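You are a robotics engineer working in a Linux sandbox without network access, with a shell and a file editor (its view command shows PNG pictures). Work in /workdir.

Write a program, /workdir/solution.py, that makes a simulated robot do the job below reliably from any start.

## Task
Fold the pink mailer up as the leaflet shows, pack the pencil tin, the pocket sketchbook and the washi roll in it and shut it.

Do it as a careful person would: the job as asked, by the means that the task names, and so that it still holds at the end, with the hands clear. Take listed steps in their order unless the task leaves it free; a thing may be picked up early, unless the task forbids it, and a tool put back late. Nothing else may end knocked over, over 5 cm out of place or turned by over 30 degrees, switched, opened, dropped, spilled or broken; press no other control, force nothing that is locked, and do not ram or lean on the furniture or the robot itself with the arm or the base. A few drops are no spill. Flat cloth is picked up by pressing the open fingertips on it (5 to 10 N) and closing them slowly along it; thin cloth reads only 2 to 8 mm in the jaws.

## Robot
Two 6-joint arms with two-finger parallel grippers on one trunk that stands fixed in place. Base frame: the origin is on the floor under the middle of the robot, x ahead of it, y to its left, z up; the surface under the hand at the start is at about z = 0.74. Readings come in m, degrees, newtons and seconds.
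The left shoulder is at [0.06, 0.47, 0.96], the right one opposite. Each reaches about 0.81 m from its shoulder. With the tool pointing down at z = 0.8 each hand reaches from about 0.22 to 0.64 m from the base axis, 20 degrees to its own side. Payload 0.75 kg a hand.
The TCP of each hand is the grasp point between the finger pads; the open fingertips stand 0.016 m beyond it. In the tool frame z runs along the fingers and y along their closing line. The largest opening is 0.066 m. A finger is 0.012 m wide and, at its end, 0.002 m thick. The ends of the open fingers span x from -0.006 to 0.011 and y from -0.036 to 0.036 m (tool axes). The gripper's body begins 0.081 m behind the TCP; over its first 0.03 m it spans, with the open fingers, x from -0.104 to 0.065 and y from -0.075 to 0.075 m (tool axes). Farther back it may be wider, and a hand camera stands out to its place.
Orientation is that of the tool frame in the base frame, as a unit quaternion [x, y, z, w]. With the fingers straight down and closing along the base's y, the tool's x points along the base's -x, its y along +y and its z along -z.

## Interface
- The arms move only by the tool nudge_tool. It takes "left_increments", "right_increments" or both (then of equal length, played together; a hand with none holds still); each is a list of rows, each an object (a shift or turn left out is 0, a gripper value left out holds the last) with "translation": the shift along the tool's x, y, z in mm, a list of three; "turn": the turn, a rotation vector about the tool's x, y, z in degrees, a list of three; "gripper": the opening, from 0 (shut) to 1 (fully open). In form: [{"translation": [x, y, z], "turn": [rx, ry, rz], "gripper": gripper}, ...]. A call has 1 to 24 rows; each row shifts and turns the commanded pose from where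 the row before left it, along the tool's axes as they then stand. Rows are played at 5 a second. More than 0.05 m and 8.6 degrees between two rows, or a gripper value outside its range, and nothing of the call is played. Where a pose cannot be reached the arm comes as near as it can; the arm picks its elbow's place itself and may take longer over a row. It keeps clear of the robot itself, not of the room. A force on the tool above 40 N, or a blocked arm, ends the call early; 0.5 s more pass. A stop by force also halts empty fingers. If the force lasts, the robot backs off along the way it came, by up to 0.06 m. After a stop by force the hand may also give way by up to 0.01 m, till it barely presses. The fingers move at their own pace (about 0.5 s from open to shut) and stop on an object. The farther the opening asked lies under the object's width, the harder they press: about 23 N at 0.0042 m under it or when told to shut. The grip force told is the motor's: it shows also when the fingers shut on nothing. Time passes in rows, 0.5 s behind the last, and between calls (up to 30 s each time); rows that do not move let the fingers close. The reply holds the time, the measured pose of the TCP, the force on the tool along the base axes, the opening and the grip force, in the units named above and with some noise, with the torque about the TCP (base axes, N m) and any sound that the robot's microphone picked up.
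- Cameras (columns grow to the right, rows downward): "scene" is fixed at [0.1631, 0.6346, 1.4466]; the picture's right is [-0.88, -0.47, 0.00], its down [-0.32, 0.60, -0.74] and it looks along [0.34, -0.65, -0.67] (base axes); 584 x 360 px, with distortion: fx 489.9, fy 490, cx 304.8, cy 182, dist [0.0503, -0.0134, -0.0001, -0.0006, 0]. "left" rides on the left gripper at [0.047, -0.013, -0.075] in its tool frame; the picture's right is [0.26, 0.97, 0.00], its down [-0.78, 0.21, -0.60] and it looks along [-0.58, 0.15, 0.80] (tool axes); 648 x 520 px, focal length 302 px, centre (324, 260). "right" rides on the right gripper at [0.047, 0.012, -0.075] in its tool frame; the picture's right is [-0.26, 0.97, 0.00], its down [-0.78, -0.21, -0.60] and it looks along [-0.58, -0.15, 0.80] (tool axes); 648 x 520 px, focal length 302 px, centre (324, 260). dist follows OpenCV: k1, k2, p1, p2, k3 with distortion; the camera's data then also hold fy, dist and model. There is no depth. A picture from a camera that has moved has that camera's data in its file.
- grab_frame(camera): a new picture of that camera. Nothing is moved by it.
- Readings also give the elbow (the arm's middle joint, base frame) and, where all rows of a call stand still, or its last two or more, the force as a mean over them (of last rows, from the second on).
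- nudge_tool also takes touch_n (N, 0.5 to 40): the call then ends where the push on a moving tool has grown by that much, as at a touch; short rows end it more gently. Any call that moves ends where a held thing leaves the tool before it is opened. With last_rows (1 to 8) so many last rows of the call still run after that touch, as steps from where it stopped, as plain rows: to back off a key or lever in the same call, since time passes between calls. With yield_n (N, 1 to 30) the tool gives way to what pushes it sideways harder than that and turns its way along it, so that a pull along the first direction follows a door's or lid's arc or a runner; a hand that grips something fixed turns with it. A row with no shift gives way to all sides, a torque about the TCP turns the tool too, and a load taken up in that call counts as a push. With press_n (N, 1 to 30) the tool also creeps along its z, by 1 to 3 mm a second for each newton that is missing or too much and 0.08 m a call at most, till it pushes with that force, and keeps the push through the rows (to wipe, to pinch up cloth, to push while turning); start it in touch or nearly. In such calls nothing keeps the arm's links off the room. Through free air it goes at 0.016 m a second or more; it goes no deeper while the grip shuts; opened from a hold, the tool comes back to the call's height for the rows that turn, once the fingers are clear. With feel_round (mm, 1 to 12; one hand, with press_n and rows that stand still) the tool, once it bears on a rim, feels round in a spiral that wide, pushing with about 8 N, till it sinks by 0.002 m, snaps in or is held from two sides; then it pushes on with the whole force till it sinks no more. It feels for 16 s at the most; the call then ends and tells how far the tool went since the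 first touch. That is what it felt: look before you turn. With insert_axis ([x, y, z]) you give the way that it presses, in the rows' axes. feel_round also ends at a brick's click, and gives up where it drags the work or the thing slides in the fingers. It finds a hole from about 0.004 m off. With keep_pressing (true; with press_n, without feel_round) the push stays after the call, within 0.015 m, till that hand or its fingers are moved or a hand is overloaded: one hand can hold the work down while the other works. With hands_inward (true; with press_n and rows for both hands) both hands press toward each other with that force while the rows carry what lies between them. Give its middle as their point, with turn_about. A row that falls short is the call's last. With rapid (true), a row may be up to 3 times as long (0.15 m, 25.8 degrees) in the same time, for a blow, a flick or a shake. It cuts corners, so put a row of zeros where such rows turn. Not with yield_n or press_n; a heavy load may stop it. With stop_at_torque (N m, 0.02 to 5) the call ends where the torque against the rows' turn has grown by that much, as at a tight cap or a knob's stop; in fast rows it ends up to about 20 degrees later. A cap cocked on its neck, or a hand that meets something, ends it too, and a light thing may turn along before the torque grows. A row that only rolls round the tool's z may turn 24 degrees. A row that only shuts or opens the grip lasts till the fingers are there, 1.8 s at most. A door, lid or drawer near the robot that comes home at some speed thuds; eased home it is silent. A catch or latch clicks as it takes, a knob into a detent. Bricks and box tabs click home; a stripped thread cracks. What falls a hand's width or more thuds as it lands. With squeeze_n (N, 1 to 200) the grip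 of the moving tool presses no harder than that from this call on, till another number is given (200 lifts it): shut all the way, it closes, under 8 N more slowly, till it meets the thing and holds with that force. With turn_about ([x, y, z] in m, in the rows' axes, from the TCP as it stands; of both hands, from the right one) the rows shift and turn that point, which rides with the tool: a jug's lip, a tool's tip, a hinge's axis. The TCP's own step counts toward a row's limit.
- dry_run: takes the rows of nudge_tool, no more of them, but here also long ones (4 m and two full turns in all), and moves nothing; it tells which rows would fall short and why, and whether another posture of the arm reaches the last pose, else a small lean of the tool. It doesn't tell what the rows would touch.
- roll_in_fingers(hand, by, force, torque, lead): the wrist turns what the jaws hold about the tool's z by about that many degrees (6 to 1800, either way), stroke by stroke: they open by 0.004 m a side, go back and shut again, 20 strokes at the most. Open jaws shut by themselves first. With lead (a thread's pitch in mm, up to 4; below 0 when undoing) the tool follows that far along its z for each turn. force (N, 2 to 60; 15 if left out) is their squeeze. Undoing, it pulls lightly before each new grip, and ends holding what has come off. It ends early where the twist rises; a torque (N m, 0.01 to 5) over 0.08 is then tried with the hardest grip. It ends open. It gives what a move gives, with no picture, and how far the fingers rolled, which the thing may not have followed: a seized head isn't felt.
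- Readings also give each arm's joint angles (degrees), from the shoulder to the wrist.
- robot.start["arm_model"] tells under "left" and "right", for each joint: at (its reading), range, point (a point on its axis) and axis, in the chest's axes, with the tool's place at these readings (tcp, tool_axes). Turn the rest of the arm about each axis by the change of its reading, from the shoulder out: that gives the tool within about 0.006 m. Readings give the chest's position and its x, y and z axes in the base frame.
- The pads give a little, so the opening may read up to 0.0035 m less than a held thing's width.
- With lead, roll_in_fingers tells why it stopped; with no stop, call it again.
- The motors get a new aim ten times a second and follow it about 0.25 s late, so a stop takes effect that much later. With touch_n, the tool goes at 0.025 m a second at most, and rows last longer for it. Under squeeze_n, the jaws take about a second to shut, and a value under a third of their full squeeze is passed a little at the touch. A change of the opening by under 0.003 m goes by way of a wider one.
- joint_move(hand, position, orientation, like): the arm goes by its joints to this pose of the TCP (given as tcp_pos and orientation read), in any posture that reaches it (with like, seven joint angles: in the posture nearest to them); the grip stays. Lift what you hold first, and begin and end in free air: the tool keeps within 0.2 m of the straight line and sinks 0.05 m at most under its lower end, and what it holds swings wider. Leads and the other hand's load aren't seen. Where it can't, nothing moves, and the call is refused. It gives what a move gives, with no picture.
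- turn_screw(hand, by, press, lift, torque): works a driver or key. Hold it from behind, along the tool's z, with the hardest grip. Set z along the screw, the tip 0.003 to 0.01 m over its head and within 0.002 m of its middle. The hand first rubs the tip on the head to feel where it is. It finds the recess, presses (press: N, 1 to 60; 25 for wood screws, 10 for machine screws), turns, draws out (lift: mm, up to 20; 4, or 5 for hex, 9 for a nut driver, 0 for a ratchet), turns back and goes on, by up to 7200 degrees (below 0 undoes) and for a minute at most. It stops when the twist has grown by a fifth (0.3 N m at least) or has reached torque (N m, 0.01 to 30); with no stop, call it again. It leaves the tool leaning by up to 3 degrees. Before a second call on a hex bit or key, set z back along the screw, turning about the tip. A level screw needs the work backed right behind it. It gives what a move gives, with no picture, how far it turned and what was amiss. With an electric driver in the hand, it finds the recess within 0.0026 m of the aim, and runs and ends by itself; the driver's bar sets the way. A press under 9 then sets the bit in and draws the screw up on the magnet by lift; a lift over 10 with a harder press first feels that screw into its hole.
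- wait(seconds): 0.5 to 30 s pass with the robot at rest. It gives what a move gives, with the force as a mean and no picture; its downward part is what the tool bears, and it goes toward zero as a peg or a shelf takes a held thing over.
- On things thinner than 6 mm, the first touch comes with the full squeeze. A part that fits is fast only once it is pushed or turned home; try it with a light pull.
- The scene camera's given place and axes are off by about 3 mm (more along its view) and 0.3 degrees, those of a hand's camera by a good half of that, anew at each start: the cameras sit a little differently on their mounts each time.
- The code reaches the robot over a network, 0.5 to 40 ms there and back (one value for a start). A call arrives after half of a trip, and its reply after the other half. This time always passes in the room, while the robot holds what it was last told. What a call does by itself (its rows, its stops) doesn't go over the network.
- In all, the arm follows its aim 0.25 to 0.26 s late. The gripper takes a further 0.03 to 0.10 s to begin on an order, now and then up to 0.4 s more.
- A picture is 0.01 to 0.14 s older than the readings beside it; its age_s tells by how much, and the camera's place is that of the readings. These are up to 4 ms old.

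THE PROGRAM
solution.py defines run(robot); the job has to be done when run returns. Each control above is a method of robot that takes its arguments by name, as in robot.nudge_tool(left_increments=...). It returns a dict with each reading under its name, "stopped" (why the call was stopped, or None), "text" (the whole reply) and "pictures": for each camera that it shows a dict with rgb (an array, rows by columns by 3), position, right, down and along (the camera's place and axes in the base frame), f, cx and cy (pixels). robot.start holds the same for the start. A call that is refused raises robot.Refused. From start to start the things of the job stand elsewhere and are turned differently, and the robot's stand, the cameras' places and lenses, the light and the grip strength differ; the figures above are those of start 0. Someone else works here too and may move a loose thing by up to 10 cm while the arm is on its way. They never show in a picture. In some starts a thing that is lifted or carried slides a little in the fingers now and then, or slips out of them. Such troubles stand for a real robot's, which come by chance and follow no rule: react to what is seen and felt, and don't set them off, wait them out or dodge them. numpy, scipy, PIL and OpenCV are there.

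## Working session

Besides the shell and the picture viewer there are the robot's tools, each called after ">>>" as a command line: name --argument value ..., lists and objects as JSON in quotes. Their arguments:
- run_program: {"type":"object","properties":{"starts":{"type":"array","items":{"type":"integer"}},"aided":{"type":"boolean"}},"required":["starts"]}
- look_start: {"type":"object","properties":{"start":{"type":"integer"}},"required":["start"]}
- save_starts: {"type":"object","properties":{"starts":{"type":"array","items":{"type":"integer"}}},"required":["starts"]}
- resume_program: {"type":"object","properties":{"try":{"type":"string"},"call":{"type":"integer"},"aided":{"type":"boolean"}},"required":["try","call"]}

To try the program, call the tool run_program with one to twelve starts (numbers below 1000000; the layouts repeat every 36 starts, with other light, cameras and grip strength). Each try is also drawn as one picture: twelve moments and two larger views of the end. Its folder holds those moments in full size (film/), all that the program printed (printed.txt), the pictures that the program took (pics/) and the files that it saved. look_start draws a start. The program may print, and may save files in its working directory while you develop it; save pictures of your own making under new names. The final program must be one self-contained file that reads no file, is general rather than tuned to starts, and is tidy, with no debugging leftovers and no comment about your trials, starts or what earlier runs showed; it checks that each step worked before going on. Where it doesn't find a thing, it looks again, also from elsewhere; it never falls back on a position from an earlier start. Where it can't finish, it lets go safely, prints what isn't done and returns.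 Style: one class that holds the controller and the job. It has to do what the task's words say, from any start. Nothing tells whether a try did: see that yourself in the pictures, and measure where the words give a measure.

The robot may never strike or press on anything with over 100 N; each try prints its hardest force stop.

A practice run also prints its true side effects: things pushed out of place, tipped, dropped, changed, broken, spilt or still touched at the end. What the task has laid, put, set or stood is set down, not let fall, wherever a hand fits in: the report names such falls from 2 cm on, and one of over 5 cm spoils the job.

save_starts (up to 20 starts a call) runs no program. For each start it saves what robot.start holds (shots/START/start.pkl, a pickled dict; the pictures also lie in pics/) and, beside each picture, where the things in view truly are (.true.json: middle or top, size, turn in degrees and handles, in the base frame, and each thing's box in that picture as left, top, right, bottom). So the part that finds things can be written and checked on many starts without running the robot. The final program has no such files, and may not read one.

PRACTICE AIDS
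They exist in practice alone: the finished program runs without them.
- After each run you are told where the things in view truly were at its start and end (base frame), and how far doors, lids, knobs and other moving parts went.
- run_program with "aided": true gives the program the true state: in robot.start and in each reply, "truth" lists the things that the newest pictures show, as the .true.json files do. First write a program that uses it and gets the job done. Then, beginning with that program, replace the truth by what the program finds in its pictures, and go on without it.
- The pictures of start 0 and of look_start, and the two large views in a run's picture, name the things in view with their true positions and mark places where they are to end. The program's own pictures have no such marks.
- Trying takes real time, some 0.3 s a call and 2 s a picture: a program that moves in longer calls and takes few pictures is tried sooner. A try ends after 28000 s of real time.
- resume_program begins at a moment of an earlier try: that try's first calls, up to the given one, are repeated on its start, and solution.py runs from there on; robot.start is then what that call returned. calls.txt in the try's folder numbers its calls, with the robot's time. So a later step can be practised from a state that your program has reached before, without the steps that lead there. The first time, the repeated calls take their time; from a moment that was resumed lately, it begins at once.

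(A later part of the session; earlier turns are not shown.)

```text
truly, at the start (base frame, m): pink mailer middle [0.382, -0.197, 0.741], turned -13.0 degrees; pencil tin middle [0.634, 0.117, 0.754], turned -93.0 degrees; pink mailer inside top [0.383, -0.193, 0.743], turned -13.0 degrees; pocket sketchbook middle [0.481, 0.137, 0.754], turned -14.0 degrees; washi roll middle [0.559, 0.127, 0.754], turned -98.0 degrees; pink mailer tuck flap middle [0.438, 0.039, 0.741], turned to -0.0 degrees (shut 90.0, open 0.0); pink mailer left lid wing middle [0.328, -0.015, 0.741], turned to 0.0 degrees (shut 90.0, open 0.0); pink mailer lid middle [0.42, -0.037, 0.741], turned to -0.0 degrees (shut 90.0, open 0.0); pink mailer left back ear middle [0.301, -0.094, 0.741], turned to 0.0 degrees (shut 90.0, open 0.0); order board middle [0.559, 0.127, 0.745], turned -98.0 degrees; pink mailer front wall middle [0.363, -0.277, 0.741], turned to 0.0 degrees (shut 90.0, open 0.0); pink mailer left front ear middle [0.263, -0.252, 0.741], turned to -0.0 degrees (shut 90.0, open 0.0); pink mailer left outer wall middle [0.27, -0.17, 0.741], turned to -0.0 degrees (shut 90.0, open 0.0); pink mailer back wall middle [0.401, -0.116, 0.741], turned to -0.0 degrees (shut 90.0, open 0.0); pink mailer right lid wing middle [0.513, -0.059, 0.741], turned to 0.0 degrees (shut 90.0, open 0.0); pink mailer left wall top middle [0.236, -0.162, 0.741], turned to -0.0 degrees (shut 90.0, open 0.0)
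truly, at the end (base frame, m): pink mailer middle [0.343, -0.004, 0.741], turned -90.0 degrees; pencil tin middle [0.634, 0.117, 0.754], turned -93.0 degrees; pink mailer inside top [0.347, -0.004, 0.743], turned -90.0 degrees; pocket sketchbook middle [0.481, 0.137, 0.754], turned -14.0 degrees; washi roll middle [0.559, 0.127, 0.754], turned -98.0 degrees; pink mailer left wall top middle [0.343, 0.076, 0.805], turned to 80.6 degrees (shut 90.0, open 0.0); pink mailer right wall top middle [0.343, -0.085, 0.805], turned to 83.5 degrees (shut 90.0, open 0.0); pink mailer left lid wing middle [0.446, 0.091, 0.829], turned to 0.2 degrees (shut 90.0, open 0.0); pink mailer left outer wall middle [0.343, 0.079, 0.773], turned to 89.5 degrees (shut 90.0, open 0.0); pink mailer left inner wall middle [0.343, 0.072, 0.775], turned to 98.6 degrees (shut 90.0, open 0.0); pink mailer left front ear middle [0.31, 0.076, 0.774], turned to 89.4 degrees (shut 90.0, open 0.0); pink mailer left back ear middle [0.376, 0.076, 0.774], turned to 89.4 degrees (shut 90.0, open 0.0); pink mailer right front ear middle [0.31, -0.085, 0.774], turned to 89.5 degrees (shut 90.0, open 0.0); pink mailer right lid wing middle [0.442, -0.098, 0.836], turned to 19.4 degrees (shut 90.0, open 0.0); pink mailer right inner wall middle [0.343, -0.081, 0.775], turned to 95.8 degrees (shut 90.0, open 0.0); pink mailer right outer wall middle [0.343, -0.088, 0.773], turned to 89.5 degrees (shut 90.0, open 0.0)
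truly, parts that move: pink mailer tuck flap turns from 90 (shut) to 0 (open) degrees: -0 at the start, -0.1 to 0.3 on the way, -0.1 at the end; pink mailer left lid wing turns from 90 (shut) to 0 (open) degrees: 0 at the start, 0 to 0.3 on the way, 0.2 at the end; pink mailer lid turns from 90 (shut) to 0 (open) degrees: -0 at the start, -99.8 to 13.3 on the way, -52.3 at the end; pink mailer left back ear turns from 90 (shut) to 0 (open) degrees: 0 at the start, -14.9 to 160.2 on the way, 89.4 at the end; pink mailer front wall turns from 90 (shut) to 0 (open) degrees: 0 at the start, 0 to 141.3 on the way, 82.3 at the end; pink mailer left front ear turns from 90 (shut) to 0 (open) degrees: -0 at the start, -8.2 to 171.3 on the way, 89.4 at the end; pink mailer left outer wall turns from 90 (shut) to 0 (open) degrees: -0 at the start, -0.2 to 90.4 on the way, 89.5 at the end; pink mailer back wall turns from 90 (shut) to 0 (open) degrees: -0 at the start, -0.1 to 145 on the way, 82.4 at the end

start 19: the program ran to its end; ended at 1011 s after 586 calls; force stops 0; side effects: none; picture: runs/120_start19/film.png
truly, at the start (base frame, m): pink mailer middle [0.334, -0.223, 0.741], turned -118.0 degrees; pencil tin middle [0.541, 0.11, 0.754], turned -89.0 degrees; pink mailer inside top [0.337, -0.225, 0.743], turned -118.0 degrees; pocket sketchbook middle [0.387, 0.119, 0.754], turned -10.0 degrees; washi roll middle [0.465, 0.114, 0.754], turned -94.0 degrees; pink mailer back wall middle [0.407, -0.262, 0.741], turned to -0.0 degrees (shut 90.0, open 0.0); order board middle [0.465, 0.114, 0.745], turned -94.0 degrees; pink mailer front wall middle [0.261, -0.184, 0.741], turned to 0.0 degrees (shut 90.0, open 0.0); pink mailer left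 outer wall middle [0.388, -0.121, 0.741], turned to -0.0 degrees (shut 90.0, open 0.0); pink mailer left back ear middle [0.454, -0.171, 0.741], turned to 0.0 degrees (shut 90.0, open 0.0); pink mailer right outer wall middle [0.28, -0.324, 0.741], turned to -0.0 degrees (shut 90.0, open 0.0); pink mailer right back ear middle [0.358, -0.351, 0.741], turned to 0.0 degrees (shut 90.0, open 0.0); pink mailer left front ear middle [0.31, -0.094, 0.741], turned to -0.0 degrees (shut 90.0, open 0.0); pink mailer left inner wall middle [0.42, -0.06, 0.741], turned to -0.0 degrees (shut 90.0, open 0.0); pink mailer left wall top middle [0.404, -0.09, 0.741], turned to -0.0 degrees (shut 90.0, open 0.0); pink mailer lid middle [0.479, -0.3, 0.741], turned to -0.0 degrees (shut 90.0, open 0.0)
truly, at the end (base frame, m): pink mailer inside top [0.35, -0.058, 0.743], turned -91.0 degrees; pink mailer right wall top middle [0.345, -0.138, 0.805], turned to 85.8 degrees (shut 90.0, open 0.0); pink mailer right outer wall middle [0.345, -0.141, 0.773], turned to 89.6 degrees (shut 90.0, open 0.0); pink mailer right inner wall middle [0.345, -0.134, 0.774], turned to 93.6 degrees (shut 90.0, open 0.0); pink mailer right lid wing middle [0.347, -0.125, 0.78], turned to 102.9 degrees (shut 90.0, open 0.0); pink mailer lid middle [0.347, -0.058, 0.802], turned to 91.7 degrees (shut 90.0, open 0.0); pink mailer front wall middle [0.294, -0.057, 0.773], turned to 89.2 degrees (shut 90.0, open 0.0); pink mailer tuck flap middle [0.297, -0.057, 0.772], turned to 87.8 degrees (shut 90.0, open 0.0); pink mailer back wall middle [0.397, -0.059, 0.773], turned to 90.9 degrees (shut 90.0, open 0.0); order board middle [0.465, 0.114, 0.745], turned -94.0 degrees; pink mailer left wall top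 middle [0.347, 0.022, 0.805], turned to 82.6 degrees (shut 90.0, open 0.0); pink mailer left outer wall middle [0.347, 0.026, 0.773], turned to 89.6 degrees (shut 90.0, open 0.0); pink mailer left inner wall middle [0.347, 0.019, 0.775], turned to 96.7 degrees (shut 90.0, open 0.0); pink mailer left lid wing middle [0.349, 0.01, 0.78], turned to 99.9 degrees (shut 90.0, open 0.0)
truly, parts that move: pink mailer back wall turns from 90 (shut) to 0 (open) degrees: -0 at the start, -0.1 to 145.7 on the way, 90.9 at the end; pink mailer front wall turns from 90 (shut) to 0 (open) degrees: 0 at the start, 0 to 140.5 on the way, 89.2 at the end; pink mailer left outer wall turns from 90 (shut) to 0 (open) degrees: -0 at the start, -0.2 to 90.2 on the way, 89.6 at the end; pink mailer left back ear turns from 90 (shut) to 0 (open) degrees: 0 at the start, -16.6 to 165.2 on the way, 89.5 at the end; pink mailer right outer wall turns from 90 (shut) to 0 (open) degrees: -0 at the start, -0.2 to 90.4 on the way, 89.6 at the end; pink mailer right back ear turns from 90 (shut) to 0 (open) degrees: 0 at the start, -16.1 to 170.5 on the way, 89.4 at the end; pink mailer left front ear turns from 90 (shut) to 0 (open) degrees: -0 at the start, -7.1 to 172 on the way, 89.5 at the end; pink mailer left inner wall turns from 90 (shut) to 0 (open) degrees: -0 at the start, -0 to 114 on the way, 96.7 at the end

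start 20: the program ran to its end; ended at 1096 s after 656 calls; force stops 1, the hardest at 40 N; side effects: none; picture: runs/120_start20/film.png
truly, at the start (base frame, m): pink mailer middle [0.368, -0.08, 0.741], turned -75.0 degrees; pencil tin middle [0.601, 0.235, 0.754], turned -80.0 degrees; pink mailer inside top [0.371, -0.079, 0.743], turned -75.0 degrees; pocket sketchbook middle [0.447, 0.221, 0.754], turned -1.0 degrees; washi roll middle [0.525, 0.228, 0.754], turned -85.0 degrees; pink mailer right outer wall middle [0.398, -0.191, 0.741], turned to -0.0 degrees (shut 90.0, open 0.0); pink mailer back wall middle [0.448, -0.058, 0.741], turned to -0.0 degrees (shut 90.0, open 0.0); pink mailer right back ear middle [0.473, -0.158, 0.741], turned to 0.0 degrees (shut 90.0, open 0.0); pink mailer front wall middle [0.288, -0.102, 0.741], turned to 0.0 degrees (shut 90.0, open 0.0); pink mailer right wall top middle [0.407, -0.225, 0.741], turned to -0.0 degrees (shut 90.0, open 0.0); pink mailer right front ear middle [0.316, -0.201, 0.741], turned to -0.0 degrees (shut 90.0, open 0.0); pink mailer right inner wall middle [0.416, -0.258, 0.741], turned to -0.0 degrees (shut 90.0, open 0.0); pink mailer lid middle [0.526, -0.037, 0.741], turned to -0.0 degrees (shut 90.0, open 0.0); pink mailer right lid wing middle [0.551, -0.129, 0.741], turned to 0.0 degrees (shut 90.0, open 0.0); pink mailer left back ear middle [0.419, 0.04, 0.741], turned to 0.0 degrees (shut 90.0, open 0.0); pink mailer left outer wall middle [0.337, 0.03, 0.741], turned to -0.0 degrees (shut 90.0, open 0.0)
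truly, at the end (base frame, m): pink mailer right wall top middle [0.341, -0.084, 0.805], turned to 82.3 degrees (shut 90.0, open 0.0); pink mailer left wall top middle [0.354, 0.076, 0.805], turned to 80.1 degrees (shut 90.0, open 0.0); pink mailer right outer wall middle [0.341, -0.087, 0.773], turned to 89.6 degrees (shut 90.0, open 0.0); pink mailer right inner wall middle [0.342, -0.08, 0.775], turned to 97.0 degrees (shut 90.0, open 0.0); pink mailer left outer wall middle [0.354, 0.079, 0.773], turned to 89.6 degrees (shut 90.0, open 0.0); order board middle [0.525, 0.228, 0.745], turned -85.0 degrees; pink mailer right lid wing middle [0.345, -0.071, 0.78], turned to 103.2 degrees (shut 90.0, open 0.0); pink mailer left inner wall middle [0.354, 0.072, 0.775], turned to 99.1 degrees (shut 90.0, open 0.0); pink mailer left lid wing middle [0.356, 0.064, 0.78], turned to 99.8 degrees (shut 90.0, open 0.0); pink mailer lid middle [0.349, -0.004, 0.802], turned to 92.6 degrees (shut 90.0, open 0.0); pink mailer front wall middle [0.296, 0.0, 0.773], turned to 88.7 degrees (shut 90.0, open 0.0); pink mailer tuck flap middle [0.3, 0.0, 0.772], turned to 86.8 degrees (shut 90.0, open 0.0); pink mailer back wall middle [0.399, -0.008, 0.773], turned to 89.9 degrees (shut 90.0, open 0.0)
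truly, parts that move: pink mailer right outer wall turns from 90 (shut) to 0 (open) degrees: -0 at the start, -0.1 to 90.4 on the way, 89.6 at the end; pink mailer back wall turns from 90 (shut) to 0 (open) degrees: -0 at the start, -0.1 to 143.4 on the way, 89.9 at the end; pink mailer right back ear turns from 90 (shut) to 0 (open) degrees: 0 at the start, -12 to 169.8 on the way, 89.5 at the end; pink mailer front wall turns from 90 (shut) to 0 (open) degrees: 0 at the start, 0 to 138.7 on the way, 88.7 at the end; pink mailer right wall top turns from 90 (shut) to 0 (open) degrees: -0 at the start, -0.8 to 84.9 on the way, 82.3 at the end; pink mailer right front ear turns from 90 (shut) to 0 (open) degrees: -0 at the start, -4.2 to 164.3 on the way, 89.4 at the end; pink mailer right inner wall turns from 90 (shut) to 0 (open) degrees: -0 at the start, -0 to 113.2 on the way, 97 at the end; pink mailer lid turns from 90 (shut) to 0 (open) degrees: -0 at the start, -100.4 to 92.7 on the way, 92.6 at the end

start 22: the program ran to its end; ended at 1112 s after 686 calls; force stops 0; side effects: none; picture: runs/120_start22/film.png
truly, at the start (base frame, m): pink mailer middle [0.297, -0.231, 0.741], turned -93.0 degrees; pencil tin middle [0.458, 0.115, 0.754], turned -85.0 degrees; pink mailer inside top [0.301, -0.231, 0.743], turned -93.0 degrees; pocket sketchbook middle [0.304, 0.115, 0.754], turned -6.0 degrees; washi roll middle [0.382, 0.115, 0.754], turned -90.0 degrees; pink mailer left outer wall middle [0.304, -0.116, 0.741], turned to -0.0 degrees (shut 90.0, open 0.0); order board middle [0.382, 0.115, 0.745], turned -90.0 degrees; pink mailer left back ear middle [0.385, -0.134, 0.741], turned to 0.0 degrees (shut 90.0, open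 0.0); pink mailer left wall top middle [0.306, -0.082, 0.741], turned to -0.0 degrees (shut 90.0, open 0.0); pink mailer left inner wall middle [0.308, -0.048, 0.741], turned to -0.0 degrees (shut 90.0, open 0.0); pink mailer left front ear middle [0.222, -0.124, 0.741], turned to -0.0 degrees (shut 90.0, open 0.0); pink mailer back wall middle [0.38, -0.236, 0.741], turned to -0.0 degrees (shut 90.0, open 0.0); pink mailer front wall middle [0.215, -0.226, 0.741], turned to 0.0 degrees (shut 90.0, open 0.0); pink mailer left lid wing middle [0.467, -0.146, 0.741], turned to 0.0 degrees (shut 90.0, open 0.0); pink mailer lid middle [0.462, -0.241, 0.741], turned to -0.0 degrees (shut 90.0, open 0.0); pink mailer right outer wall middle [0.291, -0.346, 0.741], turned to -0.0 degrees (shut 90.0, open 0.0)
truly, at the end (base frame, m): pink mailer middle [0.339, -0.06, 0.741], turned -89.0 degrees; pencil tin middle [0.341, -0.024, 0.751], turned 1.0 degrees; pink mailer inside top [0.343, -0.06, 0.743], turned -89.0 degrees; pocket sketchbook middle [0.363, -0.083, 0.751], turned 179.0 degrees; washi roll middle [0.322, -0.081, 0.751], turned -58.0 degrees; pink mailer right wall top middle [0.34, -0.141, 0.805], turned to 81.6 degrees (shut 90.0, open 0.0); pink mailer left wall top middle [0.338, 0.02, 0.805], turned to 81.8 degrees (shut 90.0, open 0.0); pink mailer left lid wing middle [0.44, 0.036, 0.831], turned to 0.2 degrees (shut 90.0, open 0.0); pink mailer right lid wing middle [0.442, -0.154, 0.83], turned to -3.3 degrees (shut 90.0, open 0.0); pink mailer right front ear middle [0.307, -0.141, 0.774], turned to 89.4 degrees (shut 90.0, open 0.0); pink mailer right outer wall middle [0.34, -0.144, 0.773], turned to 89.5 degrees (shut 90.0, open 0.0); pink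 mailer left outer wall middle [0.338, 0.023, 0.773], turned to 89.5 degrees (shut 90.0, open 0.0); pink mailer left front ear middle [0.305, 0.02, 0.774], turned to 89.4 degrees (shut 90.0, open 0.0); pink mailer right inner wall middle [0.34, -0.137, 0.775], turned to 97.7 degrees (shut 90.0, open 0.0); pink mailer left inner wall middle [0.338, 0.016, 0.775], turned to 97.5 degrees (shut 90.0, open 0.0); pink mailer right back ear middle [0.373, -0.14, 0.774], turned to 89.4 degrees (shut 90.0, open 0.0)
truly, parts that move: pink mailer left outer wall turns from 90 (shut) to 0 (open) degrees: -0 at the start, -0.2 to 90.2 on the way, 89.5 at the end; pink mailer left back ear turns from 90 (shut) to 0 (open) degrees: 0 at the start, -14.1 to 162.9 on the way, 89.4 at the end; pink mailer left wall top turns from 90 (shut) to 0 (open) degrees: -0 at the start, -1 to 97.7 on the way, 81.8 at the end; pink mailer left inner wall turns from 90 (shut) to 0 (open) degrees: -0 at the start, -0 to 114.7 on the way, 97.5 at the end; pink mailer left front ear turns from 90 (shut) to 0 (open) degrees: -0 at the start, -6 to 171.5 on the way, 89.4 at the end; pink mailer back wall turns from 90 (shut) to 0 (open) degrees: -0 at the start, -0 to 144.6 on the way, 82.4 at the end; pink mailer front wall turns from 90 (shut) to 0 (open) degrees: 0 at the start, 0 to 139.6 on the way, 82.3 at the end; pink mailer left lid wing turns from 90 (shut) to 0 (open) degrees: 0 at the start, 0 to 0.2 on the way, 0.2 at the end
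```

```bash
cd /workdir; ls; wc -l src/*; for n in 0 1 7 14 15 22; do echo "== $n"; grep -a "TROUBLE\|AGAIN\|HALT\|STOP\|FINISHED\|Error" runs/120_start$n/out.txt | cut -c1-220; done
```

```text
dev
f
final.py
o
pics
r
runs
shots
solution.py
src
src_0430
src_bak_090
src_bak_117
start0
view
   345 src/a_geom.py
   296 src/a_vision.py
   343 src/b_motion.py
   172 src/b_sight.py
   548 src/c_job.py
   207 src/d_steps.py
  1911 total
== 0
136 TROUBLE the right arm fell short
455 STOP row 22 (right hand): the force on the tool passed its limit at 41 N (the r
455 TROUBLE stopped in row 22 (right hand): the forc
473 STOP row 19 (right hand): the force on the tool passed its limit at 40 N (the r
473 TROUBLE stopped in row 19 (right hand): the forc
490 STOP row 20 (right hand): the force on the tool passed its limit at 40 N (the r
490 TROUBLE stopped in row 20 (right hand): the forc
499 AGAIN locking the right wall: stopped in row 2
512 STOP row 17 (right hand): the force on the tool passed its limit at 40 N (the r
512 TROUBLE stopped in row 17 (right hand): the forc
528 STOP row 17 (right hand): the force on the tool passed its limit at 40 N (the r
528 TROUBLE stopped in row 17 (right hand): the forc
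545 STOP row 17 (right hand): the force on the tool passed its limit at 40 N (the r
545 TROUBLE stopped in row 17 (right hand): the forc
554 AGAIN locking the right wall: stopped in row 1
567 STOP row 17 (right hand): the force on the tool passed its limit at 40 N (the r
567 TROUBLE stopped in row 17 (right hand): the forc
585 STOP row 16 (right hand): the force on the tool passed its limit at 40 N (the r
585 TROUBLE stopped in row 16 (right hand): the forc
602 STOP row 17 (right hand): the force on the tool passed its limit at 40 N (the r
602 TROUBLE stopped in row 17 (right hand): the forc
611 AGAIN locking the right wall: stopped in row 1
611 HALT locking the right wall: stopped in row 1
== 1
263 AGAIN folding the front wall: it did not hold
333 AGAIN folding the front wall: it did not hold
400 AGAIN folding the front wall: it did not hold
400 HALT folding the front wall: it did not hold
== 7
385 STOP row 3 (left hand): the held thing left the tool; the commanded pose is now
498 AGAIN the mailer is not seen as it should be
521 AGAIN the mailer is not seen as it should be
541 AGAIN the mailer is not seen as it should be
541 HALT the mailer is not seen as it should be
== 14
248 STOP row 24 (left hand): the arm was blocked (hand on something outside); the c
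248 TROUBLE stopped in row 24 (left hand): the arm w
272 STOP row 22 (right hand): the force on the tool passed its limit at 40 N (the r
272 TROUBLE stopped in row 22 (right hand): the forc
302 TROUBLE the right back ear is out of reach
307 TROUBLE the right back ear is out of reach
312 TROUBLE the right back ear is out of reach
317 AGAIN folding the right back ear: the right back ear is out of reach
322 TROUBLE the right back ear is out of reach
327 TROUBLE the right back ear is out of reach
332 TROUBLE the right back ear is out of reach
337 AGAIN folding the right back ear: the right back ear is out of reach
595 AGAIN the mailer is not seen as it should be
615 AGAIN the mailer is not seen as it should be
636 AGAIN the mailer is not seen as it should be
636 HALT the mailer is not seen as it should be
== 15
500 TROUBLE the pencil tin is out of reach
508 TROUBLE the pencil tin is out of reach
516 TROUBLE the pencil tin is out of reach
524 TROUBLE the pencil tin is out of reach
532 TROUBLE the pencil tin is out of reach
540 TROUBLE the pencil tin is out of reach
548 TROUBLE the pencil tin is out of reach
553 AGAIN packing the pencil tin
561 TROUBLE the pencil tin is out of reach
569 TROUBLE the pencil tin is out of reach
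577 TROUBLE the pencil tin is out of reach
585 TROUBLE the pencil tin is out of reach
593 TROUBLE the pencil tin is out of reach
601 TROUBLE the pencil tin is out of reach
609 TROUBLE the pencil tin is out of reach
614 AGAIN packing the pencil tin
622 TROUBLE the pencil tin is out of reach
630 TROUBLE the pencil tin is out of reach
638 TROUBLE the pencil tin is out of reach
646 TROUBLE the pencil tin is out of reach
654 TROUBLE the pencil tin is out of reach
662 TROUBLE the pencil tin is out of reach
670 TROUBLE the pencil tin is out of reach
675 AGAIN packing the pencil tin
675 HALT packing the pencil tin
== 22
439 STOP row 1 (right hand): the held thing left the tool; the commanded pose is no
565 TROUBLE the right lid wing is out of reach
578 TROUBLE the right lid wing is out of reach
591 TROUBLE the right lid wing is out of reach
598 AGAIN folding the lid's flaps: the right lid wing is out of reach
608 TROUBLE the right lid wing is out of reach
621 TROUBLE the right lid wing is out of reach
634 TROUBLE the right lid wing is out of reach
641 AGAIN folding the lid's flaps: the right lid wing is out of reach
652 TROUBLE the right lid wing is out of reach
665 TROUBLE the right lid wing is out of reach
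679 TROUBLE the right lid wing is out of reach
686 AGAIN folding the lid's flaps: the right lid wing is out of reach
686 HALT folding the lid's flaps: the right lid wing is out of reach
```

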